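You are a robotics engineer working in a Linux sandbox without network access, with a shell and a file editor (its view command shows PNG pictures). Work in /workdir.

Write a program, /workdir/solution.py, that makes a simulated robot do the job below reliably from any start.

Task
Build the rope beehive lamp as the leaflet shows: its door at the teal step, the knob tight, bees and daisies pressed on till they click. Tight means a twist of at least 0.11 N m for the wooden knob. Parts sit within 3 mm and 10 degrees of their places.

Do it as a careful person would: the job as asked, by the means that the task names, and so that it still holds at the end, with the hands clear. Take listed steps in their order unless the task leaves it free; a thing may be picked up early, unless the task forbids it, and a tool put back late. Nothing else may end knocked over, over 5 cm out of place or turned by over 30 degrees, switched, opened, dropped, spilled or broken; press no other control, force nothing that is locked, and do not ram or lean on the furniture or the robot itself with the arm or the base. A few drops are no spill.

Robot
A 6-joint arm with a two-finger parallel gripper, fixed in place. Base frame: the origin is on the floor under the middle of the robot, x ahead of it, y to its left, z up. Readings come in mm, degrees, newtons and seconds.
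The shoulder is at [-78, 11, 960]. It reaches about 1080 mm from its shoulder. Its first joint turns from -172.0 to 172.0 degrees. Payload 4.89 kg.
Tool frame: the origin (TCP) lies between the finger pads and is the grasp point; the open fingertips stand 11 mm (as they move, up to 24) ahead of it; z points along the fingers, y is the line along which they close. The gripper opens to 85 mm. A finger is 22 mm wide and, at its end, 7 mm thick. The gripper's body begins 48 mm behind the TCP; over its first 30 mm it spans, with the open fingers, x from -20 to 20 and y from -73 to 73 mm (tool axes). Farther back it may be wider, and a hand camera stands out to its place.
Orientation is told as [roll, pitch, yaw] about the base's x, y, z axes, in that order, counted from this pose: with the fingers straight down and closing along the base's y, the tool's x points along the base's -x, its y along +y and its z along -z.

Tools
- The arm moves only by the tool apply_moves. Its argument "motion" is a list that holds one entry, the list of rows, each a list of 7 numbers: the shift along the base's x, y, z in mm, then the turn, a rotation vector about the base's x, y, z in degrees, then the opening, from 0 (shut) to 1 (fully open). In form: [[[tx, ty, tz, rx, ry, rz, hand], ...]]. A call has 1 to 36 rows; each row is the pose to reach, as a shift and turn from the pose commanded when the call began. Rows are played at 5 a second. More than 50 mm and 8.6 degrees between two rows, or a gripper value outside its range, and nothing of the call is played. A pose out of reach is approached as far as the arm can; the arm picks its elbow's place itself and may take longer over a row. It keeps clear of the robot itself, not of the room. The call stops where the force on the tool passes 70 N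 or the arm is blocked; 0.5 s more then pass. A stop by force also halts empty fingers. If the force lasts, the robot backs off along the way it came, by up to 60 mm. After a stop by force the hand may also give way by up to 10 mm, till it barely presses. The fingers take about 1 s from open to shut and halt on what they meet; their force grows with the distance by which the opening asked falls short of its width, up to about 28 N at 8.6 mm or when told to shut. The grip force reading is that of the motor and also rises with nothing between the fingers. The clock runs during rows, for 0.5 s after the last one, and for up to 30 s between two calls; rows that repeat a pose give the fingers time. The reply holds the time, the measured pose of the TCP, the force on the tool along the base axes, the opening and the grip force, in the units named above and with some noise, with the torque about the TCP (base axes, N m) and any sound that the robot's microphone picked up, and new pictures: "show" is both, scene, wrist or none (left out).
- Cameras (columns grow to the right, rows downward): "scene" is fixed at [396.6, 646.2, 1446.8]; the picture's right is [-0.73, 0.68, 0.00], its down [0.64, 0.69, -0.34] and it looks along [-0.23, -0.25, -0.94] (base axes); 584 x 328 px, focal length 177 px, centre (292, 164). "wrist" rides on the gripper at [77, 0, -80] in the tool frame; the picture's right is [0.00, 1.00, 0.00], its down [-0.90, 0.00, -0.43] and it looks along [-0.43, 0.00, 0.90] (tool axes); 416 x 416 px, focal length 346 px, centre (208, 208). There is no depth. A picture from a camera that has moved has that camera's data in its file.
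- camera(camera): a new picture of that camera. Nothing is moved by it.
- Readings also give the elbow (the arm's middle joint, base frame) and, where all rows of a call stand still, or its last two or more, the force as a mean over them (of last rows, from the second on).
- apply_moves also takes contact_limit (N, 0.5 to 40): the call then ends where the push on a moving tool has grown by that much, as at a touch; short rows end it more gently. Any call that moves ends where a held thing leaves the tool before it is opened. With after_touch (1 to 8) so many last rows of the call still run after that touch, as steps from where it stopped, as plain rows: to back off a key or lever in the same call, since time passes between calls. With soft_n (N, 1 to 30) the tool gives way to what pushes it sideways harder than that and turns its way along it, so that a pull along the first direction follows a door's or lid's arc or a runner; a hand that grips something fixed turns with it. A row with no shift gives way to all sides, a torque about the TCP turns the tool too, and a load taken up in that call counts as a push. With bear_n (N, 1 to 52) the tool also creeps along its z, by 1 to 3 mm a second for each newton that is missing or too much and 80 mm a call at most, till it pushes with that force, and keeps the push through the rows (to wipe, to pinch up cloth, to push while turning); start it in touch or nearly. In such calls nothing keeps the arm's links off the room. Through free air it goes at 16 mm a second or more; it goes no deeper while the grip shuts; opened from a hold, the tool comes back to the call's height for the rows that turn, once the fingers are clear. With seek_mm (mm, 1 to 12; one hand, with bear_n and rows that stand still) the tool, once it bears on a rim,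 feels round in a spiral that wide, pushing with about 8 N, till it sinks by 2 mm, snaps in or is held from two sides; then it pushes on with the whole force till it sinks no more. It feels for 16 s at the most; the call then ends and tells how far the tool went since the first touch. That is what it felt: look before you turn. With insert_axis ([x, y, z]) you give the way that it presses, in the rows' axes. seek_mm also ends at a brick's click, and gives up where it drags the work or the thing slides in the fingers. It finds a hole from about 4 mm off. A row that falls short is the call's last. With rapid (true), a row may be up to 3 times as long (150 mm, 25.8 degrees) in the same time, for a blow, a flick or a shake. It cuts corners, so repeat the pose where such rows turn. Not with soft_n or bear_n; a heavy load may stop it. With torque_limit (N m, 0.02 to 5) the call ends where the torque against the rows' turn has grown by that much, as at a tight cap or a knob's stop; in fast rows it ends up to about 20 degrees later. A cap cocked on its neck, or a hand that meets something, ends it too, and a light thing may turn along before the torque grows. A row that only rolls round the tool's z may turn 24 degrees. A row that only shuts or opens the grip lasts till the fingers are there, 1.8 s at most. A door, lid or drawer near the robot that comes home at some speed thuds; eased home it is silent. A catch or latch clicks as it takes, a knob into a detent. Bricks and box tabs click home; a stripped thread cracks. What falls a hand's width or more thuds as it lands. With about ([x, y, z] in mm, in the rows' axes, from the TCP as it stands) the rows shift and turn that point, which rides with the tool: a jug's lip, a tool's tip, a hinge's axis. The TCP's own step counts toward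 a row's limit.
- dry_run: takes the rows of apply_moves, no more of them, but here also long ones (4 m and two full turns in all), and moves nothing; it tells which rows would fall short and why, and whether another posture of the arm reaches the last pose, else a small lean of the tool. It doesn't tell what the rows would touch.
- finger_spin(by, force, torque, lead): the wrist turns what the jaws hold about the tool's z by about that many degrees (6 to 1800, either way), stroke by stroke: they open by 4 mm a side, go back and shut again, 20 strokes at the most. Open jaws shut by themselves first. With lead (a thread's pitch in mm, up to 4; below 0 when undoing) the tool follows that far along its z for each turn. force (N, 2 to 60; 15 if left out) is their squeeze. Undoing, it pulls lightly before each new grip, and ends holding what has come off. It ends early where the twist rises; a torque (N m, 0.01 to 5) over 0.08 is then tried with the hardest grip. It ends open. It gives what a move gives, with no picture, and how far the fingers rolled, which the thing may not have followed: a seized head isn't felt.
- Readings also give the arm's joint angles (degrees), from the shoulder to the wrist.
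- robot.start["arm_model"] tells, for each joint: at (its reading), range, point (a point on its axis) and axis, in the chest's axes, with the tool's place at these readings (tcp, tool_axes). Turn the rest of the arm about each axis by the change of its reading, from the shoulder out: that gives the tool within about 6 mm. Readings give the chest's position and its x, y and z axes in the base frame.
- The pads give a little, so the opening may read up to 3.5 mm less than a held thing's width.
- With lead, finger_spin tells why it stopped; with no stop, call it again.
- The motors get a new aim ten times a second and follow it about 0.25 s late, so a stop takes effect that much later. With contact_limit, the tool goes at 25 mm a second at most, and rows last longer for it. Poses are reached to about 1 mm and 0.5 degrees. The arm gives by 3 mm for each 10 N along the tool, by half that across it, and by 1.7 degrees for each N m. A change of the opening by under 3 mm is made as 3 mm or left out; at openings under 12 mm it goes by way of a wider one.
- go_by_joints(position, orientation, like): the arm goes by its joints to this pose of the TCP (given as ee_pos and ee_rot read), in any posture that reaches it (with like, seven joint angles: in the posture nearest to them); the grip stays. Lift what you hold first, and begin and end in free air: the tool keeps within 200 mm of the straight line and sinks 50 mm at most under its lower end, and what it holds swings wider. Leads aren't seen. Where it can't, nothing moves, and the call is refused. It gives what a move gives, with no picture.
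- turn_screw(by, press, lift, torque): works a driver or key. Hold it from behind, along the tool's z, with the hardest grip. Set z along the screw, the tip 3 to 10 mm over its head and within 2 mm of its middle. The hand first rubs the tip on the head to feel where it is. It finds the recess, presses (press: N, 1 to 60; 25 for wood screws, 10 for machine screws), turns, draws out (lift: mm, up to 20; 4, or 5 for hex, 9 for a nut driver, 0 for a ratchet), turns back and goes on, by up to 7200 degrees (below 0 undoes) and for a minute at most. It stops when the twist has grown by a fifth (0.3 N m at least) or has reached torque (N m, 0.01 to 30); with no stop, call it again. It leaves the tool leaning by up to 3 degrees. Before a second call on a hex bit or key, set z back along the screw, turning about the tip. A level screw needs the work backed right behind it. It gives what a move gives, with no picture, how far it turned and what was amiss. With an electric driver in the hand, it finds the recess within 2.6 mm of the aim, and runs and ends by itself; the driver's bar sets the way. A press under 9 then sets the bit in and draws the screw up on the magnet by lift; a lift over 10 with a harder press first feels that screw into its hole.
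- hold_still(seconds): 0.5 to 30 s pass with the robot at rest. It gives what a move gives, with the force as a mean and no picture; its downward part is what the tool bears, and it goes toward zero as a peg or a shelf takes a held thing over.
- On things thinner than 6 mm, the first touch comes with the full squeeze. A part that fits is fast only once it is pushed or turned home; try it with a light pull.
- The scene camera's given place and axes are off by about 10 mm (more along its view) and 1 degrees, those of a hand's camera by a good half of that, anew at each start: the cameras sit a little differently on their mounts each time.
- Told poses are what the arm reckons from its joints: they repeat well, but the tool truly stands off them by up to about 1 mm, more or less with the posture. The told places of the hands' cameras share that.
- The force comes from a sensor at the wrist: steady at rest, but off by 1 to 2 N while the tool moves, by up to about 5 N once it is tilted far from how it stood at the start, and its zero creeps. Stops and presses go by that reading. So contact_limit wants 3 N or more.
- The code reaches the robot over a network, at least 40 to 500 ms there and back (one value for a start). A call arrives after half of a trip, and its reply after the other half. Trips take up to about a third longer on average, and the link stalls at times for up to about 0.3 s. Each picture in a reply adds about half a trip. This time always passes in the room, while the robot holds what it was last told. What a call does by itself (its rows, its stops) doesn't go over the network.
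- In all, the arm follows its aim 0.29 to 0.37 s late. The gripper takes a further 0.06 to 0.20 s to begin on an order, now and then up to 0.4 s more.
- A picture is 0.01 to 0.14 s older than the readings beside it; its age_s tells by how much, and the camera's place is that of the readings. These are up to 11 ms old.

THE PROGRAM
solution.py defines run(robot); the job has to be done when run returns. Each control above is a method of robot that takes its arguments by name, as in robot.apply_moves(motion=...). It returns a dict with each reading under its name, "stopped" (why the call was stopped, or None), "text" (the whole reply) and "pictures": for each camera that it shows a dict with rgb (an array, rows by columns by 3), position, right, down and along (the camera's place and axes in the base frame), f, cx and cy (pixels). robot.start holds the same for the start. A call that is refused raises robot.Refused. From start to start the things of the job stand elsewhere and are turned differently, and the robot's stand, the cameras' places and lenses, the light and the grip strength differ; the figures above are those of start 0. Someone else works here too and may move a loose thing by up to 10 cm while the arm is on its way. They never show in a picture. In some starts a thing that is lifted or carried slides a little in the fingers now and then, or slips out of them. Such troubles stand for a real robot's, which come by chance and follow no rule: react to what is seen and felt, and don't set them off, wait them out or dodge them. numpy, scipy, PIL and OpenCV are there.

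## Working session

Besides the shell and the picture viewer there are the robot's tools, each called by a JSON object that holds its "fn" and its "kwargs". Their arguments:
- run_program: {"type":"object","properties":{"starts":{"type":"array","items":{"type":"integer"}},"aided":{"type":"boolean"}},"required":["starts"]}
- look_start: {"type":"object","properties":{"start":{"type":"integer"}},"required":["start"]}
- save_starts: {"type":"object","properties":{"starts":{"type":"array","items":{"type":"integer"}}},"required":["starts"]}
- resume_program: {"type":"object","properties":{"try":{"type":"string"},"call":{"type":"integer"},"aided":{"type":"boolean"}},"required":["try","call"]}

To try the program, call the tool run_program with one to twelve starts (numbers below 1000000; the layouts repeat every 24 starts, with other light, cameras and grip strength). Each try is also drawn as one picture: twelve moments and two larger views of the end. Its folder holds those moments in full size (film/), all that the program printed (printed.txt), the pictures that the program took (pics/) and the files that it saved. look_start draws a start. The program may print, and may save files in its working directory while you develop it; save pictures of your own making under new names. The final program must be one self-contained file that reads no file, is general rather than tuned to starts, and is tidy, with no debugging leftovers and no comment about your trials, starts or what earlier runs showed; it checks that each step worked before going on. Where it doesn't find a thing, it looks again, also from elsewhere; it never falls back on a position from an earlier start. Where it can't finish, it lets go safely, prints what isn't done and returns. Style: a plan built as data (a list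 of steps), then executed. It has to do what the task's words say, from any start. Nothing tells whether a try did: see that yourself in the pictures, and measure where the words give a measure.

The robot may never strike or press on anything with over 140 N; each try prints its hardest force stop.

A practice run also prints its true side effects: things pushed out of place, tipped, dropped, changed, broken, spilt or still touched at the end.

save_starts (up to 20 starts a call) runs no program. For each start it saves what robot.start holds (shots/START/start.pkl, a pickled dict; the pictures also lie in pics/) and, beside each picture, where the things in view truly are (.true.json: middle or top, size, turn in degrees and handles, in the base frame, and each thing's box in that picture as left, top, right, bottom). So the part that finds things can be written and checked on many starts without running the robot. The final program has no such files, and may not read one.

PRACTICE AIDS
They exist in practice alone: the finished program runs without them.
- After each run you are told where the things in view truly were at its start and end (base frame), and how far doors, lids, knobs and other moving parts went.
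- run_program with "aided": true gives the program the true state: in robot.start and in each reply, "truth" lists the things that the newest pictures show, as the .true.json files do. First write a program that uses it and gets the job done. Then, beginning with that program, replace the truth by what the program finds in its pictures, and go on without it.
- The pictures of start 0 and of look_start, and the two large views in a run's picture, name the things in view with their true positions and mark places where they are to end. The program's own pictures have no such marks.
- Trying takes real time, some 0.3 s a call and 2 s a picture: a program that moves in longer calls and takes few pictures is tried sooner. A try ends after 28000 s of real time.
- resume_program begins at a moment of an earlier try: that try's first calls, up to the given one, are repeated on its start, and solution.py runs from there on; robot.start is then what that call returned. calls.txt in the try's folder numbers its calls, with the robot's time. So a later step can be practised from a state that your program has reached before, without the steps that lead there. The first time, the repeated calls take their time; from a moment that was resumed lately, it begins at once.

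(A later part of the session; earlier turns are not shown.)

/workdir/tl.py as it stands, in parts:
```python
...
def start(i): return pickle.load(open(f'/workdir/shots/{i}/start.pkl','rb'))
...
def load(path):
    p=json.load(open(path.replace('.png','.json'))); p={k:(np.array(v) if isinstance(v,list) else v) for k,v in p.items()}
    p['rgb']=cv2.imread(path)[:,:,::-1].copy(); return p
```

```bash
cd /workdir; mkdir -p src; cat > src/a_kit.py <<'EOF'
"""Builds the rope beehive lamp as its leaflet shows.

Lengths are in mm, angles in degrees. A pose is a 4x4 matrix. A part's frame lies in the middle of
its underside. The base's frame lies at the foot of the post, with the teal step towards -y.
"""
from dataclasses import dataclass

import cv2
import numpy as np
from scipy.optimize import least_squares
from scipy.spatial.transform import Rotation


# ---------------------------------------------------------------- the kit and the plan

BASE_RADIUS, BASE_HEIGHT, WOOD_RADIUS = 108.0, 32.0, 103.9
STEP_Y, STEP_HALF, STEP_HEIGHT = -76.0, (17.0, 10.0), 2.9
POST_HEIGHT, STUD_HEIGHT = 107.0, 117.0
SOCKET_RADIUS, SOCKET_DEPTH = 14.3, 4.0
PIN_HEIGHT = 6.5
COIL_HEIGHT, ROPE_RADIUS, HUB_HALF, HOLE_HALF = 15.5, 8.0, 11.0, 6.45
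SOCKETS = [(0.0, 30.0), (0.0, -30.0)]
PEGS = [(-53.56, -68.56), (53.56, -68.56)]
STEMS = [(-86.15, -12.11, 30.0), (86.15, -12.11, 45.0), (66.65, 55.92, 70.0)]
KNOB_TORQUE = 0.11


@dataclass(frozen=True)
class Kind:
    """A kind of part, and how the fingers take it."""
    name: str
    family: str
    radius: float
    height: float
    width: float        # between the pads
    tips: float         # height of the fingertips over the part's underside
    gape: float         # opening on the way down
    symmetry: int       # like positions in one turn; 0 for a round part


LIGHT = Kind("tea light", "light", 14, 32, 28, 9.0, 44, 0)
DAISY = Kind("daisy", "daisy", 19, 15, 15, 4.5, 30, 10)
BEE = Kind("bee", "bee", 16, 15, 17, 2.0, 32, 1)
KNOB = Kind("knob", "knob", 14, 27, 28, 5.0, 44, 0)
DOOR = Kind("door coil", "coil", 62, 16, 22, 7.0, 34, 1)
WIDE = Kind("wide coil", "coil", 60, 16, 22, 6.0, 34, 2)
BROAD = Kind("broad coil", "coil", 55, 16, 22, 5.0, 34, 2)
MIDDLE = Kind("middle coil", "coil", 48, 16, 22, 5.0, 32, 2)
NARROW = Kind("narrow coil", "coil", 39, 16, 77, 2.5, 85, 2)
TOP = Kind("top coil", "coil", 29, 16, 57, 2.5, 72, 2)
COILS = [DOOR, DOOR, WIDE, BROAD, MIDDLE, NARROW, TOP]


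@dataclass(frozen=True)
class Step:
    """One part, the way it is fitted, and its seat in the base's frame."""
    name: str
    kind: Kind
    action: str
    seat: tuple


PLAN = [
    Step("rear tea light", LIGHT, "set_in", (*SOCKETS[0], -SOCKET_DEPTH)),
    Step("front tea light", LIGHT, "set_in", (*SOCKETS[1], -SOCKET_DEPTH)),
    Step("left daisy", DAISY, "press_on", (*PEGS[0], 0.0)),
    Step("right daisy", DAISY, "press_on", (*PEGS[1], 0.0)),
    *[Step(f"{kind.name} (layer {n + 1})", kind, "thread_on", (0.0, 0.0, n * COIL_HEIGHT))
      for n, kind in enumerate(COILS)],
    Step("knob", KNOB, "screw_on", (0.0, 0.0, len(COILS) * COIL_HEIGHT)),
    Step("bee on the short stem", BEE, "press_on", STEMS[0]),
    Step("bee on the middle stem", BEE, "press_on", STEMS[1]),
    Step("bee on the tall stem", BEE, "press_on", STEMS[2]),
]


class Trouble(Exception):
    """Something did not go as planned."""


# ---------------------------------------------------------------- geometry

def pose(position=(0, 0, 0), turn=(0, 0, 0)):
    """The pose with this origin and this rotation vector."""
    result = np.eye(4)
    result[:3, :3] = Rotation.from_rotvec(np.asarray(turn, float), degrees=True).as_matrix()
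    result[:3, 3] = position
    return result


def flat(position, yaw=0.0):
    return pose(position, (0, 0, yaw))


def raised(frame, height):
    return pose((0, 0, height)) @ frame


def inv(frame):
    return np.linalg.inv(frame)


def carry(frame, points):
    return np.asarray(points, float) @ frame[:3, :3].T + frame[:3, 3]


def turn_of(frame):
    return Rotation.from_matrix(frame[:3, :3]).as_rotvec(degrees=True)


def yaw_of(frame):
    return np.degrees(np.arctan2(frame[1, 0], frame[0, 0]))


def tilt_of(frame):
    return np.degrees(np.arccos(np.clip(abs(frame[2, 2]), 0, 1)))


def wrap(angle, period=360.0):
    return (angle + period / 2) % period - period / 2


def bearing(vector):
    return np.degrees(np.arctan2(vector[1], vector[0]))


def towards(angle):
    return np.array([np.cos(np.radians(angle)), np.sin(np.radians(angle)), 0.0])


def gap(a, b):
    """The level distance between the origins of two poses."""
    return np.linalg.norm(a[:2, 3] - b[:2, 3])


def hand(position, heading, lean=0.0):
    """A tool pose, fingers down. The camera looks towards `heading`; `lean` swings the tips that way."""
    return flat(position, heading) @ pose(turn=(0, 180 - lean, 0))


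def circle(radius, z=0.0, centre=(0, 0), count=32):
    angles = np.arange(count) * 2 * np.pi / count
    return np.stack([centre[0] + radius * np.cos(angles), centre[1] + radius * np.sin(angles),
                     np.full(count, float(z))], 1)


def oblong(half_x, half_y, z, centre=(0, 0)):
    return np.array([(centre[0] + i * half_x, centre[1] + j * half_y, z)
                     for i, j in ((-1, -1), (1, -1), (1, 1), (-1, 1))], float)


def turned(profile, centre=(0, 0)):
    """Points on the round body with this (radius, height) profile."""
    return np.vstack([circle(radius, z, centre) for radius, z in profile])


EOF
cat > src/b_fit.py <<'EOF'
# ---------------------------------------------------------------- outlines of the parts

BRIGHT, DARK = (0.33, 0.33, 0.33), (-0.33, -0.33, -0.33)
YELLOW, TEAL, GREEN = (0.5, 0.5, -1.0), (-0.5, 0.0, 0.5), (-1.0, 1.0, 0.0)
RED, NOT_RED, BLUE, NOT_BLUE = (1.0, 0, 0), (-1.0, 0, 0), (0, 0, 1.0), (0, 0, -1.0)


@dataclass
class Outline:
    """An edge in the picture: a level loop, or the silhouette of a convex solid."""
    points: np.ndarray
    colour: tuple       # the mix of red, green and blue that is higher inside than outside
    count: int
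    solid: bool = False


def petals():
    notch = circle(14.6, 3.2, count=20)
    return np.where(np.arange(20)[:, None] % 2, notch, circle(19.2, 3.2, count=20))


def wing(side):
    return carry(flat((-1.1, 4.86 * side, 14.9), -27 * side), circle(1) * (7.55, 3.6, 0))


BEE_BODY = turned([(1, 0), (1, 9.9), (0.8, 12.4), (0.47, 14)]) * (15.9, 8.35, 1)
KNOB_BODY = turned([(14, 0), (14, 16.3), (9.9, 24.3), (4.7, 27)])
OUTLINES = {
    "light": [Outline(turned([(2.4, 19.2), (3.9, 24), (0.8, 32.2)]), YELLOW, 40, True),
              Outline(circle(14.05, 19.2), BRIGHT, 40)],
    "daisy": [Outline(turned([(7.45, 3.2), (7.45, 11.4), (5.1, 14.9)]), YELLOW, 60, True),
              Outline(petals(), BLUE, 60)],
    "bee": [Outline(BEE_BODY, NOT_BLUE, 50, True), Outline(wing(1), BLUE, 30), Outline(wing(-1), BLUE, 30)],
    "knob": [Outline(KNOB_BODY, (0.2, -0.4, -0.6), 80, True)],
    "coil": [Outline(oblong(HUB_HALF, HUB_HALF, COIL_HEIGHT), RED, 48),
             Outline(oblong(HOLE_HALF, HOLE_HALF, COIL_HEIGHT), NOT_RED, 40)],
}
BASE_OUTLINES = [
    Outline(circle(WOOD_RADIUS, count=120), BRIGHT, 160),
    Outline(oblong(*STEP_HALF, STEP_HEIGHT, (0, STEP_Y)), TEAL, 48),
    *[Outline(turned([(3.9, 0), (3.9, z)], (x, y)), GREEN, 24, True) for x, y, z in STEMS],
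]
SOCKET_OUTLINES = [Outline(circle(SOCKET_RADIUS, 0, centre), DARK, 36) for centre in SOCKETS]
PEG_OUTLINES = [Outline(turned([(1.85, 0), (1.85, 4.5), (0.6, PIN_HEIGHT)], centre), NOT_BLUE, 16, True)
                for centre in PEGS]


# ---------------------------------------------------------------- pictures

def tip_reach(opening):
    """How far the fingertips stand ahead of the TCP at this opening."""
    return 11 + 0.93 * (np.sqrt(57.15 ** 2 - (opening / 2 - 4.9) ** 2) - 43.0)


def finger_blocks(opening):
    """The pads and links of both fingers as boxes (low corner, high corner) in the tool's frame."""
    tip, inner = tip_reach(opening), opening / 2
    one = [((-11, inner, tip - 38), (11, inner + 8, tip)),
           ((-14, inner + 3, tip - 42), (14, inner + 20, tip - 20)),
           ((-20, inner + 3, tip - 62), (20, inner + 32, tip - 40))]
    other = [((low[0], -high[1], low[2]), (high[0], -low[1], high[2])) for low, high in one]
    return np.array(one + other, float)


class View:
    """A picture with the pose of its camera."""

    def __init__(self, picture, mount=np.eye(4), tool=None, opening=None):
        self.rgb = np.asarray(picture["rgb"], np.float32)
        axes = np.stack([picture["right"], picture["down"], picture["along"]], 1)
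        self.told = pose(picture["position"], Rotation.from_matrix(axes).as_rotvec(degrees=True))
        self.focal = picture["f"]
        self.centre = np.array([picture["cx"], picture["cy"]]) - 0.5
        self.size = np.array(self.rgb.shape[1::-1])
        self.tool = tool
        self.camera = self.told @ mount
        self.mask = np.zeros(self.rgb.shape[:2], np.uint8)
        if tool is not None:
            for low, high in finger_blocks(opening):
                corners = [oblong(*(high - low)[:2] / 2, z, (high + low)[:2] / 2) for z in (low[2], high[2])]
                self.hide(carry(tool, np.vstack(corners)))

    def project(self, points):
        local = carry(inv(self.camera), points)
        return self.centre + self.focal * local[..., :2] / np.maximum(local[..., 2:], 1.0)

    def on_level(self, pixels, z):
        """Where the rays of these pixels meet the height z."""
        slopes = (np.asarray(pixels, float) - self.centre) / self.focal
        rays = np.concatenate([slopes, np.ones_like(slopes[..., :1])], -1) @ self.camera[:3, :3].T
        return self.camera[:3, 3] + rays * (z - self.camera[2, 3]) / np.minimum(rays[..., 2:], -1e-3)

    def hide(self, points):
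        """Marks what lies behind the convex body with these corners as unseen."""
        hull = cv2.convexHull(np.clip(self.project(points), -5000, 5000).round().astype(np.int32))
        cv2.fillConvexPoly(self.mask, hull, 1)

    def sees(self, pixels, margin=3):
        inside = ((pixels >= margin) & (pixels < self.size - 1 - margin)).all(-1)
        at = np.clip(pixels, 0, self.size - 1).round().astype(int)
        return inside & (self.mask[at[..., 1], at[..., 0]] == 0)

    def sample(self, pixels, method=cv2.INTER_LINEAR):
        grid = np.asarray(pixels, np.float32).reshape(-1, pixels.shape[-2], 2)
        colours = cv2.remap(self.rgb, grid, None, method, borderMode=cv2.BORDER_REPLICATE)
        return colours.reshape(*pixels.shape[:-1], 3)


def trace(view, outline, frame):
    """Points along an outline as this view sees it, with their pixels and outward normals."""
    corners = outline.points
    pixels = view.project(carry(frame, corners))
    if outline.solid:
        order = cv2.convexHull(pixels.astype(np.float32), returnPoints=False)[:, 0]
        corners, pixels = corners[order], pixels[order]
    sides = np.roll(pixels, -1, 0) - pixels
    lengths = np.linalg.norm(sides, axis=1) + 1e-9
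    ends = np.cumsum(lengths)
    along = (np.arange(outline.count) + 0.5) * ends[-1] / outline.count
    side = np.searchsorted(ends, along)
    back = ((ends[side] - along) / lengths[side])[:, None]
    points = corners[side] * back + np.roll(corners, -1, 0)[side] * (1 - back)
    sense = np.sign(np.sum(pixels[:, 0] * sides[:, 1] - pixels[:, 1] * sides[:, 0]))
    normals = sense * sides[side, ::-1] * (1, -1) / lengths[side, None]
    return points, view.project(carry(frame, points)), normals


def find_edges(view, outlines, frame, reach):
    """Looks up to `reach` pixels across the outlines for their edges.

    Gives the outlines' points, the edges' pixels, the normals, and the number of points in view.
    """
    offsets = np.arange(-reach - 1, reach + 1.01, 0.5)
    found, in_view = [], 0
    for outline in outlines:
        points, pixels, normals = trace(view, outline, frame)
        lines = pixels[:, None] + normals[:, None] * offsets[:, None]
        levels = view.sample(lines, cv2.INTER_CUBIC) @ np.array(outline.colour, np.float32)
        falls = levels[:, :-2] - levels[:, 2:]
        peak = (falls[:, 1:-1] * (1 - 0.4 * (offsets[2:-2] / reach) ** 2)).argmax(1) + 1
        before, fall, after = (falls[np.arange(len(peak)), peak + k] for k in (-1, 0, 1))
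        shift = np.clip((before - after) / (2 * np.minimum(before - 2 * fall + after, -1e-6)), -1, 1)
        edges = pixels + normals * (offsets[peak + 1] + shift / 2)[:, None]
        seen = view.sees(pixels)
        keep = seen & (fall > max(5.0, 0.25 * np.percentile(fall, 75)))
        in_view += seen.sum()
        found.append((points[keep], edges[keep], normals[keep]))
    return (*(np.vstack(column) for column in zip(*found)), in_view)


ON_TABLE = (20, 20, 0.01, 0.01, 0.01, 20)


def fit(view, outlines, start, slack=ON_TABLE, reaches=(8, 5, 3, 2)):
    """Moves a pose till the outlines lie on the picture's edges.

    `slack` tells how far it may be off, along and about its own axes. Gives the pose and the share
    of the outlines that was confirmed.
    """
    change, frame, share = np.zeros(6), start, 0.0
    stiffness = np.diag(1 / np.square(slack))
    for reach in reaches:
        points, edges, normals, in_view = find_edges(view, outlines, frame, reach)
        if len(points) < 12:
            return start, 0.0
        for _ in range(5):
            in_camera = inv(view.camera) @ frame
            local = carry(in_camera, points)
            slopes = local[:, :2] / local[:, 2:]
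            misses = ((edges - view.centre - view.focal * slopes) * normals).sum(1)
            pull = np.c_[normals, -(normals * slopes).sum(1)] * view.focal / local[:, 2:] @ in_camera[:3, :3]
            jacobian = np.c_[pull, np.radians(np.cross(points, pull))]
            weighted = jacobian.T / (1 + (misses / (reach / 4)) ** 2)
            change += np.linalg.solve(weighted @ jacobian + stiffness, weighted @ misses - stiffness @ change)
            frame = start @ pose(change[:3], change[3:])
        share = (abs(misses) < 0.9).sum() / max(in_view, 40)
    return frame, share


def calibrate(views, base):
    """Finds how the hand camera truly sits on its mount, from several views of the bare base.

    Gives the mount's error, the base's pose and the worst view's median miss in pixels.
    """
    outlines = BASE_OUTLINES[:2] + SOCKET_OUTLINES
    sightings = []
    for view in views:
        frame, _ = fit(view, outlines, base, (30, 30, 30, 2, 2, 10), (20, 12, 8, 5, 3, 2))
        sightings.append(find_edges(view, outlines, frame, 2)[:3])

    def misses(values):
        result = []
        for view, (points, edges, normals) in zip(views, sightings):
            view.camera = view.told @ pose(values[:3], values[3:6])
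            pixels = view.project(carry(flat(values[6:9], values[9]), points))
            result.append(((pixels - edges) * normals).sum(1))
        return result

    guess = np.r_[np.zeros(6), base[:3, 3], yaw_of(base)]
    for scale in (5.0, 0.5):
        guess = least_squares(lambda values: np.concatenate(misses(values)), guess,
                              loss="soft_l1", f_scale=scale).x
    worst = max(np.median(abs(miss)) if len(miss) > 60 else np.inf for miss in misses(guess))
    return pose(guess[:3], guess[3:6]), flat(guess[6:9], guess[9]), worst


EOF
cat > src/d_arm.py <<'EOF'
# ---------------------------------------------------------------- the arm

FULL_OPENING = 85.0
CAMERA_PLACE = (77.0, 0.0, -80.0)
PALM_DEPTH = 48.0


class Arm:
    """Moves the tool and remembers the last readings."""

    def __init__(self, robot):
        self.robot = robot
        self.mount = np.eye(4)
        self.grip = 1.0
        self.note(robot.start)
        model = robot.start["arm_model"]
        points, axes = np.array(model["point"]), np.array(model["axis"])
        tcp, along = np.array(model["tcp"]), np.array(model["tool_axes"])[2]
        self.shoulder = np.array(robot.start["chest position"]) + points[0]
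        self.hand_length = (tcp - points[5]) @ along
        self.wrist_length = abs((tcp - points[5]) @ axes[5])
        self.offset = abs((tcp - points[0]) @ axes[1])
        self.span = sum(np.linalg.norm(np.cross(points[b] - points[a], axes[1])) for a, b in ((1, 3), (3, 4)))
        self.roll_limit = model["range"][6][1] - 4

    def note(self, reply):
        self.reply = reply
        self.tool = pose(reply["ee_pos"]) @ pose(turn=Rotation.from_euler(
            "xyz", reply["ee_rot"], degrees=True).as_rotvec(degrees=True)) @ hand((0, 0, 0), 0)
        self.opening = reply["opening"]
        self.force = np.array(reply.get("mean force", reply["contact_force"]))
        return reply

    def posture(self, tool):
        """The first joint's angle, the last joint's angle and the stretch left in the arm at a pose."""
        wrist = tool[:3, 3] - self.hand_length * tool[:3, 2] - self.shoulder
        swing = bearing(wrist) - np.degrees(np.arcsin(min(1, self.offset / np.hypot(*wrist[:2]))))
        outward = np.cross(tool[:3, 2], towards(swing + 90))
        outward /= np.linalg.norm(outward)
        wrist = wrist - self.wrist_length * outward
        roll = np.degrees(np.arctan2(tool[:3, 1] @ outward, -tool[:3, 0] @ outward))
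        return swing, roll, self.span - np.hypot(wrist @ towards(swing), wrist[2])

    def reaches(self, tool, margin=10.0):
        _, roll, stretch = self.posture(tool)
        return stretch > margin and abs(roll) < self.roll_limit

    def within_reach(self, tool):
        """The pose itself, or the nearest one towards the robot that the arm is long enough for."""
        inward = -towards(bearing(tool[:3, 3] - self.shoulder))
        for _ in range(100):
            if self.posture(tool)[2] > 10:
                break
            tool = pose(4 * inward) @ tool
        return tool

    def way(self, start, goal, pace):
        """Poses along the straight line, turning the way round that the last joint allows."""
        (swing_0, roll_0, _), (swing_1, roll_1, _) = self.posture(start), self.posture(goal)
        spin = wrap(swing_1 - swing_0) - (roll_1 - roll_0)
        rest = turn_of(flat((0, 0, 0), -spin) @ goal @ inv(start))
        shift = goal[:3, 3] - start[:3, 3]
        count = int(np.ceil(max(np.linalg.norm(shift) / pace, (abs(spin) + np.linalg.norm(rest)) / 8, 1)))
        poses = []
        for share in np.arange(1, count + 1) / count:
            step = flat((0, 0, 0), spin * share) @ pose(turn=rest * share) @ start
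            step[:3, 3] = start[:3, 3] + shift * share
            poses.append(step)
        return poses

    def play(self, poses, **options):
        """Plays these poses as the rows of one call."""
        rows = [[*(step[:3, 3] - self.tool[:3, 3]), *turn_of(step @ inv(self.tool)), self.grip]
                for step in poses]
        return self.note(self.robot.apply_moves(motion=[np.array(rows).tolist()], **options))

    def move(self, *goals, pace=45.0):
        """Goes through free air by way of these poses and comes to rest at the last."""
        poses = []
        for goal in goals:
            poses += self.way(poses[-1] if poses else self.tool, goal, pace)
        while poses:
            rows, poses = poses[:20], poses[20:]
            reply = self.play(rows if poses else rows + rows[-1:] * 2)
            if reply["stopped"]:
                raise Trouble(f"the move was stopped: {reply['stopped']}")

    def feel(self, goal, limit=4.0, pace=2.0):
        """Goes slowly to a pose; tells whether a touch ended the move."""
        poses = self.way(self.tool, goal, pace)
        while poses:
            rows, poses = poses[:33], poses[33:]
            if self.play(rows if poses else rows + rows[-1:] * 2, contact_limit=limit)["stopped"]:
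                return True
        return False

    def set_opening(self, opening):
        self.grip = float(np.clip(opening / FULL_OPENING, 0, 1))
        self.play([self.tool] * 3)

    def look(self, camera="wrist"):
        picture = self.note(self.robot.camera(camera=camera))["pictures"][camera]
        return View(picture, self.mount, self.tool, self.opening) if camera == "wrist" else View(picture)


EOF
cat > dev/rec.py <<'EOF'


# ---- development only: recorder
import pickle as _pk
_LOG = []
class _Rec:
    def __init__(s, r):
        s._r = r; s.start = r.start; s.Refused = r.Refused; _LOG.append(('start', {}, dict(r.start)))
    def __getattr__(s, n):
        def f(**k):
            r = getattr(s._r, n)(**k); _LOG.append((n, k, dict(r))); return r
        return f
def _say(*a):
    _LOG.append(('say', {}, ' '.join(str(x) for x in a)))
_run = run
def run(robot):
    np.set_printoptions(precision=2, suppress=True, linewidth=160)
    try:
        _run(_Rec(robot))
    finally:
        _pk.dump(_LOG, open('log.pkl', 'wb'))
EOF
cat > dev/e3.py <<'EOF'
def run(robot):
    arm = Arm(robot)
    _say(arm.shoulder, arm.hand_length, arm.wrist_length, arm.offset, arm.span, arm.posture(arm.tool))
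    T = {}
    for t in robot.start['truth']: T.setdefault(t['name'], []).append(t)
    b = T['wood slice base'][0]; base = flat((*b['centre'][:2], 772), b['yaw'])
    az = bearing(base[:3, 3] - arm.shoulder)
    def aim(h, lean, d):
        t = hand((0, 0, 0), h, lean); t[:3, 3] = base[:3, 3] - t[:3, :3] @ (np.array(CAMERA_PLACE) + d * np.array([-.43, 0, .9])); return arm.within_reach(t)
    views = []
    for h, lean, d in ((az - 100, 0, 320), (az - 50, 22, 340), (az, 0, 320), (az + 30, 22, 340), (az + 80, 0, 320)):
        arm.move(aim(h, lean, d)); views.append(arm.look()); _say(arm.posture(arm.tool), arm.reply['joint angles'])
    arm.mount, base, worst = calibrate(views, base)
    _say('calib', arm.mount[:3, 3], turn_of(arm.mount), base[:3, 3], yaw_of(base), worst)
    table = base[2, 3] - 32
    # touch the table with several openings
    p = carry(base, (0, -290, 0)); p = np.array([230, 600, 0.])
    arm.move(hand((p[0], p[1], 950), az))
    for w in (85, 57, 28, 0):
        arm.set_opening(w); arm.move(hand((p[0], p[1], table + tip_reach(w) + 8), az))
        arm.feel(raised(arm.tool, -14), 3, 0.5); r = arm.note(robot.hold_still(seconds=0.5))
        _say('touch', w, arm.opening, arm.tool[2, 3] - table, tip_reach(w), arm.force)
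        arm.move(raised(arm.tool, 20))
    def pick(kind, name, i, rel, lean=0):
        t = T[name][i]; part = flat((*t['centre'][:2], table), t['yaw'])
        G = hand((0, 0, kind.tips + 5), rel if kind.symmetry else rel - t['yaw'], lean) @ pose((0, 0, 5 - tip_reach(kind.width)))
        top = part @ G; top[2, 3] = table + 215
        arm.move(raised(arm.tool, table + 215 - arm.tool[2, 3]), arm.within_reach(top)); arm.set_opening(kind.gape)
        part, sh = fit(arm.look(), OUTLINES[kind.family], part); _say('far', part[:3, 3], yaw_of(part), sh, t['centre'], t['yaw'])
        if not kind.symmetry: part = flat(part[:3, 3], t['yaw'])
        arm.move(raised(part @ G, kind.height + 8))
        part, sh = fit(arm.look(), OUTLINES[kind.family], part); _say('near', part[:3, 3], yaw_of(part), sh)
        if not kind.symmetry: part = flat(part[:3, 3], t['yaw'])
        arm.move(raised(part @ G, kind.height + 8)); hit = arm.feel(part @ G, 5, 4)
        _say('down', hit, (inv(part @ G) @ arm.tool)[:3, 3])
        arm.set_opening(0); held = inv(arm.tool) @ part
        p2, sh = fit(arm.look(), OUTLINES[kind.family], part); _say('shut', arm.opening, arm.force, (inv(part) @ p2)[:3, 3], turn_of(inv(part) @ p2), sh)
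        if not kind.symmetry: p2 = flat(p2[:3, 3], t['yaw'])
        held = inv(arm.tool) @ p2
        arm.move(raised(arm.tool, 60), arm.within_reach(top))
        return held
    def align(kind, held, seat, above):
        nonlocal base
        top = base @ pose(seat) @ inv(held); top[2, 3] = table + 215
        arm.move(top, raised(base @ pose(seat) @ inv(held), above))
        for k in range(2):
            v = arm.look(); p = arm.tool @ held
            p2, sh = fit(v, OUTLINES[kind.family], p, (5, 5, 5, 5, 5, 5)); _say('held', (inv(p) @ p2)[:3, 3], turn_of(inv(p) @ p2), sh)
            v.hide(carry(p, turned([(kind.radius + 1, 0), (kind.radius + 1, kind.height)])))
            b2, sh = fit(v, BASE_OUTLINES, base); _say('base', (inv(base) @ b2)[:3, 3], turn_of(inv(base) @ b2), sh); base = b2
            arm.move(raised(base @ pose(seat) @ inv(held), above)); _say('off', (inv(base) @ arm.tool @ held)[:3, 3] - seat)
    def where(held): return (inv(base) @ arm.tool @ held)[:3, 3]
    def down(held, seat, below, limit=4):
        hit = arm.feel(raised(base @ pose(seat) @ inv(held), -below), limit, 1); _say('feel', hit, where(held) - seat, arm.force, arm.reply['text'][-200:].split('\n')[-1])
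    def release(kind):
        arm.set_opening(kind.width + 10); arm.move(raised(arm.tool, 40)); arm.look(); arm.move(raised(arm.tool, table + 215 - arm.tool[2, 3]))
    def press(held, seat):
        for f in (8, 15, 25, 35, 45):
            r = arm.play([arm.tool] * 5, bear_n=f); _say('press', f, where(held) - seat, arm.force, r['text'].split('[0.0, 0.0, 1.0]]')[-1][-250:])
            if 'click' in r['text']: break
    seat = PLAN[1].seat; held = pick(LIGHT, 'battery tea light', 0, 60, 10); held = held @ flat((0, 0, 0), 0)
    held = held @ flat((0, 0, 0), yaw_of(inv(held) @ inv(hand((0, 0, 0), 90, 10))))
    align(LIGHT, held, seat, 16); down(held, seat, 4); release(LIGHT)
    seat = PLAN[2].seat; held = pick(DAISY, 'wooden daisy', 0, 36)
    held = held @ flat((0, 0, 0), -36)
    align(DAISY, held, seat, 16); down(held, seat, 1); press(held, seat); release(DAISY)
    seat = PLAN[-2].seat; held = pick(BEE, 'resin bee', 0, 180)
    align(BEE, held, seat, 16); down(held, seat, 1); press(held, seat); release(BEE)
    seat = (0, 0, 100); held = pick(DOOR, 'door rope coil', 0, 0)
    align(DOOR, held, seat, 25); down(held, seat, 55); release(DOOR)
    arm.look()
EOF
cat src/a_kit.py src/b_fit.py src/d_arm.py dev/e3.py dev/rec.py > solution.py
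cat > dev/show.py <<'EOF'
import pickle,sys,glob
d=sorted(glob.glob('/workdir/runs/*'+sys.argv[1]+'*'))[-1] if len(sys.argv)>1 else sorted(glob.glob('/workdir/runs/*'))[-1]
print(d)
for n,k,r in pickle.load(open(d+'/log.pkl','rb')):
    if n=='say': print(r)
EOF
```

```text
(no output)
```

{"fn": "run_program", "kwargs": {"starts": [0], "aided": true}}

```text
start 0: the program crashed; ended at 4 s after 2 calls; force stops 0; side effects: none; picture: runs/007_start0/film.png
truly, at the start (base frame, mm): wood slice base middle [433.0, 716.0, 815.0], turned -45.0 degrees; battery tea light middle [557.0, 525.0, 756.0], turned 34.0 degrees; battery tea light middle [54.0, 735.0, 756.0], turned 13.0 degrees; door rope coil middle [128.0, 819.0, 748.0], turned -36.0 degrees; door rope coil middle [626.0, 339.0, 748.0], turned -67.0 degrees; wide rope coil middle [218.0, 960.0, 748.0], turned -25.0 degrees; broad rope coil middle [797.0, 633.0, 748.0], turned 10.0 degrees; middle rope coil middle [305.0, 839.0, 748.0], turned -41.0 degrees; narrow rope coil middle [610.0, 624.0, 748.0], turned -35.0 degrees; top rope coil middle [220.0, 672.0, 748.0], turned 16.0 degrees; wooden knob middle [507.0, 590.0, 753.0], turned -125.0 degrees; resin bee middle [445.0, 531.0, 747.0], turned -146.0 degrees; resin bee middle [371.0, 558.0, 747.0], turned -173.0 degrees; resin bee middle [522.0, 443.0, 747.0], turned -111.0 degrees; wooden daisy middle [283.0, 590.0, 747.0], turned 12.0 degrees; wooden daisy middle [462.0, 470.0, 747.0], turned -179.0 degrees
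truly, at the end (base frame, mm): wood slice base middle [433.0, 716.0, 815.0], turned -45.0 degrees; battery tea light middle [557.0, 525.0, 756.0], turned 34.0 degrees; battery tea light middle [54.0, 735.0, 756.0], turned 13.0 degrees; door rope coil middle [128.0, 819.0, 748.0], turned -36.0 degrees; door rope coil middle [626.0, 339.0, 748.0], turned -67.0 degrees; wide rope coil middle [218.0, 960.0, 748.0], turned -25.0 degrees; broad rope coil middle [797.0, 633.0, 748.0], turned 10.0 degrees; middle rope coil middle [305.0, 839.0, 748.0], turned -41.0 degrees; narrow rope coil middle [610.0, 624.0, 748.0], turned -35.0 degrees; top rope coil middle [220.0, 672.0, 748.0], turned 16.0 degrees; wooden knob middle [507.0, 590.0, 753.0], turned -125.0 degrees; resin bee middle [445.0, 531.0, 747.0], turned -146.0 degrees; resin bee middle [371.0, 558.0, 747.0], turned -173.0 degrees; resin bee middle [522.0, 443.0, 747.0], turned -111.0 degrees; wooden daisy middle [283.0, 590.0, 747.0], turned 12.0 degrees; wooden daisy middle [462.0, 470.0, 747.0], turned -179.0 degrees
Traceback (most recent call last):
  File "solution.py", line 557, in run
    _run(_Rec(robot))
    ~~~~^^^^^^^^^^^^^
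  File "solution.py", line 479, in run
    arm.move(aim(h, lean, d)); views.append(arm.look()); _say(arm.posture(arm.tool), arm.reply['joint angles'])
                                            ~~~~~~~~^^
  File "solution.py", line 464, in look
    picture = self.note(self.robot.camera(camera=camera))["pictures"][camera]
              ~~~~~~~~~^^^^^^^^^^^^^^^^^^^^^^^^^^^^^^^^^^
  File "solution.py", line 390, in note
    self.tool = pose(reply["ee_pos"]) @ pose(turn=Rotation.from_euler(
                     ~~~~~^^^^^^^^^^
KeyError: 'ee_pos'
```

```bash
cd /workdir; python3 dev/show.py
```

```text
/workdir/runs/007_start0
[ 59.9  -0.1 959.9] 242.04308000000003 100.01160000000002 133.90716 816.9606658573234 (np.float64(85.50188006726832), np.float64(85.5018800672683), np.float64(311.89974697231116))
```

```bash
cd /workdir; sed -i 's/picture = self.note(self.robot.camera(camera=camera))\["pictures"\]\[camera\]/picture = self.robot.camera(camera=camera)["pictures"][camera]/' src/d_arm.py; cat src/a_kit.py src/b_fit.py src/d_arm.py dev/e3.py dev/rec.py > solution.py
```

```text
(no output)
```

{"fn": "run_program", "kwargs": {"starts": [0], "aided": true}}

```text
start 0: the program ran to its end; ended at 240 s after 125 calls; force stops 0; side effects: none; picture: runs/008_start0/film.png
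truly, at the start (base frame, mm): wood slice base middle [433.0, 716.0, 815.0], turned -45.0 degrees; battery tea light middle [557.0, 525.0, 756.0], turned 34.0 degrees; battery tea light middle [54.0, 735.0, 756.0], turned 13.0 degrees; door rope coil middle [128.0, 819.0, 748.0], turned -36.0 degrees; door rope coil middle [626.0, 339.0, 748.0], turned -67.0 degrees; wide rope coil middle [218.0, 960.0, 748.0], turned -25.0 degrees; broad rope coil middle [797.0, 633.0, 748.0], turned 10.0 degrees; middle rope coil middle [305.0, 839.0, 748.0], turned -41.0 degrees; narrow rope coil middle [610.0, 624.0, 748.0], turned -35.0 degrees; top rope coil middle [220.0, 672.0, 748.0], turned 16.0 degrees; wooden knob middle [507.0, 590.0, 753.0], turned -125.0 degrees; resin bee middle [445.0, 531.0, 747.0], turned -146.0 degrees; resin bee middle [371.0, 558.0, 747.0], turned -173.0 degrees; resin bee middle [522.0, 443.0, 747.0], turned -111.0 degrees; wooden daisy middle [283.0, 590.0, 747.0], turned 12.0 degrees; wooden daisy middle [462.0, 470.0, 747.0], turned -179.0 degrees
truly, at the end (base frame, mm): wood slice base middle [434.0, 717.0, 815.0], turned -45.0 degrees; battery tea light middle [413.0, 695.0, 783.0], turned 23.0 degrees; battery tea light middle [54.0, 735.0, 756.0], turned 13.0 degrees; door rope coil middle [435.0, 718.0, 780.0], turned -45.0 degrees; door rope coil middle [626.0, 339.0, 748.0], turned -67.0 degrees; wide rope coil middle [218.0, 960.0, 748.0], turned -25.0 degrees; broad rope coil middle [797.0, 633.0, 748.0], turned 10.0 degrees; middle rope coil middle [305.0, 839.0, 748.0], turned -41.0 degrees; narrow rope coil middle [610.0, 624.0, 748.0], turned -35.0 degrees; top rope coil middle [220.0, 672.0, 748.0], turned 16.0 degrees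; wooden knob middle [507.0, 590.0, 753.0], turned -125.0 degrees; resin bee middle [487.0, 647.0, 824.0], turned -51.0 degrees; resin bee middle [371.0, 558.0, 747.0], turned -173.0 degrees; wooden daisy middle [348.0, 706.0, 780.0], turned -9.0 degrees; wooden daisy middle [462.0, 470.0, 747.0], turned -179.0 degrees; leaflet middle [592.0, 874.0, 873.0], turned -45.0 degrees
```

```bash
cd /workdir; python3 dev/show.py
```

```text
/workdir/runs/008_start0
[ 59.9  -0.1 959.9] 242.04308000000003 100.01160000000002 133.90716 816.9606658573234 (np.float64(85.50188006726832), np.float64(85.5018800672683), np.float64(311.89974697231116))
(np.float64(57.23237865199086), np.float64(94.5325520950832), np.float64(61.678995364657226)) [57.2, 48.2, 0.0, 44.9, 93.2, 89.9, 94.5]
(np.float64(66.91063401688834), np.float64(52.701737741856626), np.float64(213.6906924068519)) [66.9, 30.5, 0.0, 85.0, 128.5, 108.0, 52.6]
(np.float64(52.02377126047317), np.float64(-10.576488440138077), np.float64(130.73976809058752)) [52.0, 36.2, 0.0, 65.8, 102.0, 89.6, -10.6]
(np.float64(38.52235087228188), np.float64(-51.69075672400995), np.float64(279.9788964288708)) [38.5, 22.2, 0.0, 97.9, 133.5, 72.4, -51.8]
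(np.float64(48.67395584840493), np.float64(-94.02557202444807), np.float64(80.09901601429954)) [48.7, 44.7, 0.0, 51.2, 95.8, 90.3, -94.0]
calib [4.01 2.34 6.36] [0.42 0.29 0.27] [434.6  716.33 772.69] -45.3581402434507 0.2499313660689922
touch 85 85.2 20.009576243971765 11.036345402122334 [-0.01 -0.34 -0.16]
touch 57 57.2 19.009576243971765 19.4161426499778 [-0.1  -0.53  0.98]
touch 28 28.4 22.80957624397172 23.481392026989337 [ 0.31 -0.23  0.31]
touch 0 0.0 23.009576243971765 23.963782690663372 [ 0.11 -0.33  0.08]
far [557.62 524.85 740.69] 36.11460899218559 0.95 [557.0, 525.0, 756.0] 34.0
near [557.95 524.97 740.69] 30.631687761634694 0.9625
down False [-0.18 -0.39  0.33]
shut 27.6 [-0.31 -0.15  1.04] [ 0.7  -0.04  0.  ] [ 0.   -0.   -0.46] 0.7857142857142857
held [0.1  0.29 0.32] [ 1.09 -0.17 -0.76] 0.6428571428571429
base [-0.59 -0.01  0.  ] [-0.    0.    0.11] 0.7258064516129032
off [ 0.43 -0.23 16.1 ]
held [0.08 0.27 0.36] [ 0.99 -0.27 -0.37] 0.6571428571428571
base [ 0.01 -0.05  0.  ] [-0.    0.    0.01] 0.7317073170731707
off [-0.44  0.8  16.1 ]
feel True [ 0.21  0.31 -1.1 ] [ 0.2 -0.2  1. ] stopped in row 22: the force on the tool changed by as much as was asked; the commanded pose now lies on the row's line, as far along as the tool got
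far [286.34 591.81 740.69] 11.988081823747496 0.975 [283.0, 590.0, 747.0] 12.0
near [286.32 592.36 740.69] 11.86513188093835 0.865546218487395
down False [ 0.47  0.13 -0.4 ]
shut 14.8 [-0.15  0.1   0.34] [-0.05  0.02  0.  ] [ 0.   -0.    0.09] 0.704225352112676
held [-0.46 -0.38  1.19] [ 0.38 -1.17 -0.53] 0.7941176470588235
base [0.54 0.41 0.  ] [-0.   -0.   -0.55] 0.9032258064516129
off [-0.38 -0.59 16.  ]
held [-0.37 -0.6   0.76] [ 0.16 -1.59 -0.49] 0.6944444444444444
base [ 0.19 -0.35  0.  ] [-0.  -0.   0.9] 0.9787234042553191
off [-0.1   0.34 15.9 ]
feel True [-0.45  0.55  0.9 ] [-0.27 -0.52  3.79] stopped in row 19: the force on the tool changed by as much as was asked; the commanded pose now lies on the row's line, as far along as the tool got
press 8 [-0.44  0.32 -0.  ] [-1.34 -1.64  5.89] 47.8, 0.0, 73.2, 120.9, 89.7, 30.5]
elbow: [222.8, 270.1, 1245.7]
joints allow a turn about the tool's z of: [140.0, -200.0]
chest position: [-0.2, -0.3, 959.9]
chest axes: [[1.0, 0.0, 0.0001], [0.0, 1.0, 0.0002], [-0.0001, -0.0002, 1.0]]
heard: snap
press 15 [-0.51  0.39 -0.  ] [-2.14 -3.54 13.41] les: [57.6, 47.8, 0.0, 73.2, 120.9, 89.7, 30.6]
elbow: [223.3, 270.0, 1244.9]
joints allow a turn about the tool's z of: [140.0, -200.0]
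chest position: [-0.3, -0.5, 959.9]
chest axes: [[1.0, 0.0, 0.0002], [0.0, 1.0, 0.0004], [-0.0002, -0.0004, 1.0]]
press 25 [-0.49  0.58 -0.1 ] [-3.45 -6.13 23.44] les: [57.6, 47.9, 0.0, 73.1, 121.0, 89.8, 30.6]
elbow: [223.3, 270.0, 1244.9]
joints allow a turn about the tool's z of: [140.0, -200.0]
chest position: [-0.3, -0.7, 960.2]
chest axes: [[1.0, 0.0, 0.0004], [0.0, 1.0, 0.0008], [-0.0004, -0.0008, 1.0]]
press 35 [-0.67  0.92 -1.2 ] [-4.72 -8.59 32.62] ngles: [57.6, 48.0, 0.0, 73.1, 121.2, 89.8, 30.6]
elbow: [223.0, 269.9, 1244.1]
joints allow a turn about the tool's z of: [140.0, -200.0]
chest position: [-0.4, -0.8, 960.2]
chest axes: [[1.0, 0.0, 0.0005], [0.0, 1.0, 0.001], [-0.0005, -0.001, 1.0]]
press 45 [-0.66  1.07 -1.5 ] [ -6.46 -11.5   43.23] les: [57.6, 48.1, 0.0, 73.1, 121.3, 89.8, 30.6]
elbow: [223.2, 271.0, 1243.9]
joints allow a turn about the tool's z of: [140.0, -200.0]
chest position: [-0.6, -1.2, 960.2]
chest axes: [[1.0, 0.0, 0.0007], [0.0, 1.0, 0.0014], [-0.0007, -0.0014, 1.0]]
far [446.3  531.16 740.69] -145.80609838767646 0.7909090909090909 [445.0, 531.0, 747.0] -146.0
near [446.39 531.27 740.69] -145.96124440156683 0.8272727272727273
down False [-0.07 -0.62 -0.06]
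shut 18.8 [-0.03 -0.17  0.28] [-0.16  0.48  0.  ] [-0.    0.   -0.78] 0.625
held [ 0.95 -0.23  0.73] [ 0.03  1.88 -5.22] 0.7419354838709677
base [-0.63  0.26  0.  ] [ 0.   -0.   -0.49] 1.0
off [-0.49 -0.11 15.9 ]
held [ 1.06 -0.36  1.24] [ 0.04  1.58 -4.89] 0.7065217391304348
base [-0.28 -0.15  0.  ] [ 0.   -0.    0.01] 0.9743589743589743
off [-0.14 -0.13 15.9 ]
feel True [-0.29  0.29  0.8 ] [-2.3   1.8   3.28] stopped in row 19: the force on the tool changed by as much as was asked; the commanded pose now lies on the row's line, as far along as the tool got
press 8 [-0.31  0.12 -0.6 ] [-1.03 -0.43  5.3 ] 46.7, 0.0, 68.2, 114.6, 89.7, -88.4]
elbow: [266.9, 229.9, 1251.0]
joints allow a turn about the tool's z of: [260.0, -80.0]
chest position: [-0.0, -0.2, 959.9]
chest axes: [[1.0, 0.0, 0.0001], [0.0, 1.0, 0.0001], [-0.0001, -0.0001, 1.0]]
heard: snap
press 15 [-0.45  0.08 -0.7 ] [-2.04 -1.99 13.77] les: [46.6, 46.8, 0.0, 68.1, 114.6, 89.6, -88.3]
elbow: [268.0, 230.1, 1250.9]
joints allow a turn about the tool's z of: [260.0, -80.0]
chest position: [-0.2, -0.4, 959.9]
chest axes: [[1.0, 0.0, 0.0003], [0.0, 1.0, 0.0004], [-0.0003, -0.0004, 1.0]]
press 25 [-0.95  0.29 -1.6 ] [-4.04 -2.58 22.41] les: [46.6, 46.9, 0.0, 68.1, 114.6, 89.4, -88.5]
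elbow: [268.0, 230.0, 1249.9]
joints allow a turn about the tool's z of: [260.0, -80.0]
chest position: [-0.3, -0.6, 959.9]
chest axes: [[1.0, 0.0, 0.0005], [0.0, 1.0, 0.0005], [-0.0005, -0.0005, 1.0]]
press 35 [ -0.69   0.4  -13.9 ] [-4.47 -4.12 23.83] les: [46.6, 47.6, 0.0, 68.8, 116.1, 89.5, -88.6]
elbow: [271.2, 233.0, 1245.8]
joints allow a turn about the tool's z of: [260.0, -80.0]
chest position: [-0.3, -0.6, 959.9]
chest axes: [[1.0, 0.0, 0.0005], [0.0, 1.0, 0.0006], [-0.0005, -0.0006, 1.0]]
press 45 [ -0.64   0.5  -39.2 ] [-3.43 -4.12 20.57] les: [46.6, 49.2, 0.0, 70.0, 119.1, 89.6, -88.5]
elbow: [275.9, 239.1, 1238.1]
joints allow a turn about the tool's z of: [260.0, -80.0]
chest position: [-0.1, -0.4, 959.9]
chest axes: [[1.0, 0.0, 0.0003], [0.0, 1.0, 0.0004], [-0.0003, -0.0004, 1.0]]
far [127.94 818.61 740.69] -36.17426305805781 0.9545454545454546 [128.0, 819.0, 748.0] -36.0
near [128.17 818.29 740.69] -35.77458871295096 0.8522727272727273
down False [ 0.08 -0.17 -0.25]
shut 22.0 [ 0.24 -0.38  0.6 ] [0.1  0.85 0.  ] [ 0.  -0.  -0.3] 0.7910447761194029
held [-1.19  0.3   1.76] [ 0.79 -1.06  0.27] 0.6716417910447762
base [ 0.98  0.58 -0.  ] [ 0.   -0.    0.18] 0.9634146341463414
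off [-0.63 -0.07 24.09]
held [-1.61  0.38  2.31] [ 1.28 -0.61  0.41] 0.7121212121212122
base [-0.15  0.05 -0.  ] [ 0.   -0.   -0.06] 0.9512195121951219
off [-0.29 -0.2  25.2 ]
feel False [ -0.16  -0.22 -55.1 ] [0.25 0.27 0.01] chest axes: [[1.0, 0.0, 0.0], [0.0, 1.0, 0.0], [0.0, 0.0, 1.0]]
```

```bash
cd /workdir; cat > dev/lib.py <<'EOF'
import pickle,glob,sys,numpy as np,cv2
np.set_printoptions(precision=2,suppress=True,linewidth=160)
import types
S=types.ModuleType('S'); sys.modules['S']=S
exec(compile(''.join(open(f).read() for f in sorted(glob.glob('/workdir/src/*.py'))),'src','exec'),S.__dict__)
globals().update({k:v for k,v in S.__dict__.items() if not k.startswith('__')})
def rundir(k): return sorted(glob.glob('/workdir/runs/*'+k+'*'))[-1]
def log(k): return pickle.load(open(rundir(k)+'/log.pkl','rb'))
def toolof(r): return pose(r['ee_pos'])@pose(turn=Rotation.from_euler('xyz',r['ee_rot'],degrees=True).as_rotvec(degrees=True))@hand((0,0,0),0)
def sheet(ims,n=4,size=416,path='/workdir/m.png'):
    ims=[cv2.resize(np.ascontiguousarray(i[:,:,::-1]).clip(0,255).astype(np.uint8),(size,size*i.shape[0]//i.shape[1]),interpolation=cv2.INTER_AREA if size<i.shape[1] else cv2.INTER_CUBIC) for i in ims]
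    ims+=[ims[0]*0]*(-len(ims)%n); cv2.imwrite(path,np.vstack([np.hstack(ims[i:i+n]) for i in range(0,len(ims),n)]))
EOF
cd dev; python3 -c "
from lib import *
L=log('008'); cmd=toolof(L[0][2]); out=[]
for n,k,r in L[1:]:
    if n=='apply_moves':
        row=np.array(k['motion'][0][-1]); c=pose(turn=row[3:6])@cmd; c[:3,3]=cmd[:3,3]+row[:3]; cmd=c
        if r['stopped']: break
        t=toolof(r); out.append(np.r_[row[:3],len(k['motion'][0]),t[:3,3]-cmd[:3,3],turn_of(t@inv(cmd))])
print(np.array(out))
ims=[r['pictures']['wrist']['rgb'] for n,k,r in L if n=='camera'][5:]
sheet([ims[i] for i in (1,2,4,5,7,8,10,11,13,14,16,17,19,20,22,24)],size=380)
"
```

```text
[[ 419.94  251.91  -56.2    13.     -0.14   -0.11   -0.2     0.14    0.02    0.22]
 [ -97.11  -68.96  -24.18   12.     -0.13    0.35    0.18   -0.26   -0.06   -0.15]
 [ 117.3   -22.04   24.     11.     -0.23    0.39   -0.12    0.13    0.04    0.08]
 [  34.54  -94.98  -24.08    9.      0.03   -0.02    0.26    0.1     0.06   -0.07]
 [  41.36  112.19   24.     12.     -0.13    0.39    0.06   -0.22   -0.08    0.13]
 [-250.9   -79.5   -29.8    13.     -0.33    0.09   -0.54   -0.08    0.07    0.16]
 [   0.      0.      0.      3.     -0.23    0.09   -0.54   -0.08    0.07    0.16]
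 [   0.1     0.3  -189.67    7.      0.47    0.59    1.93   -0.04   -0.51   -0.03]]
```

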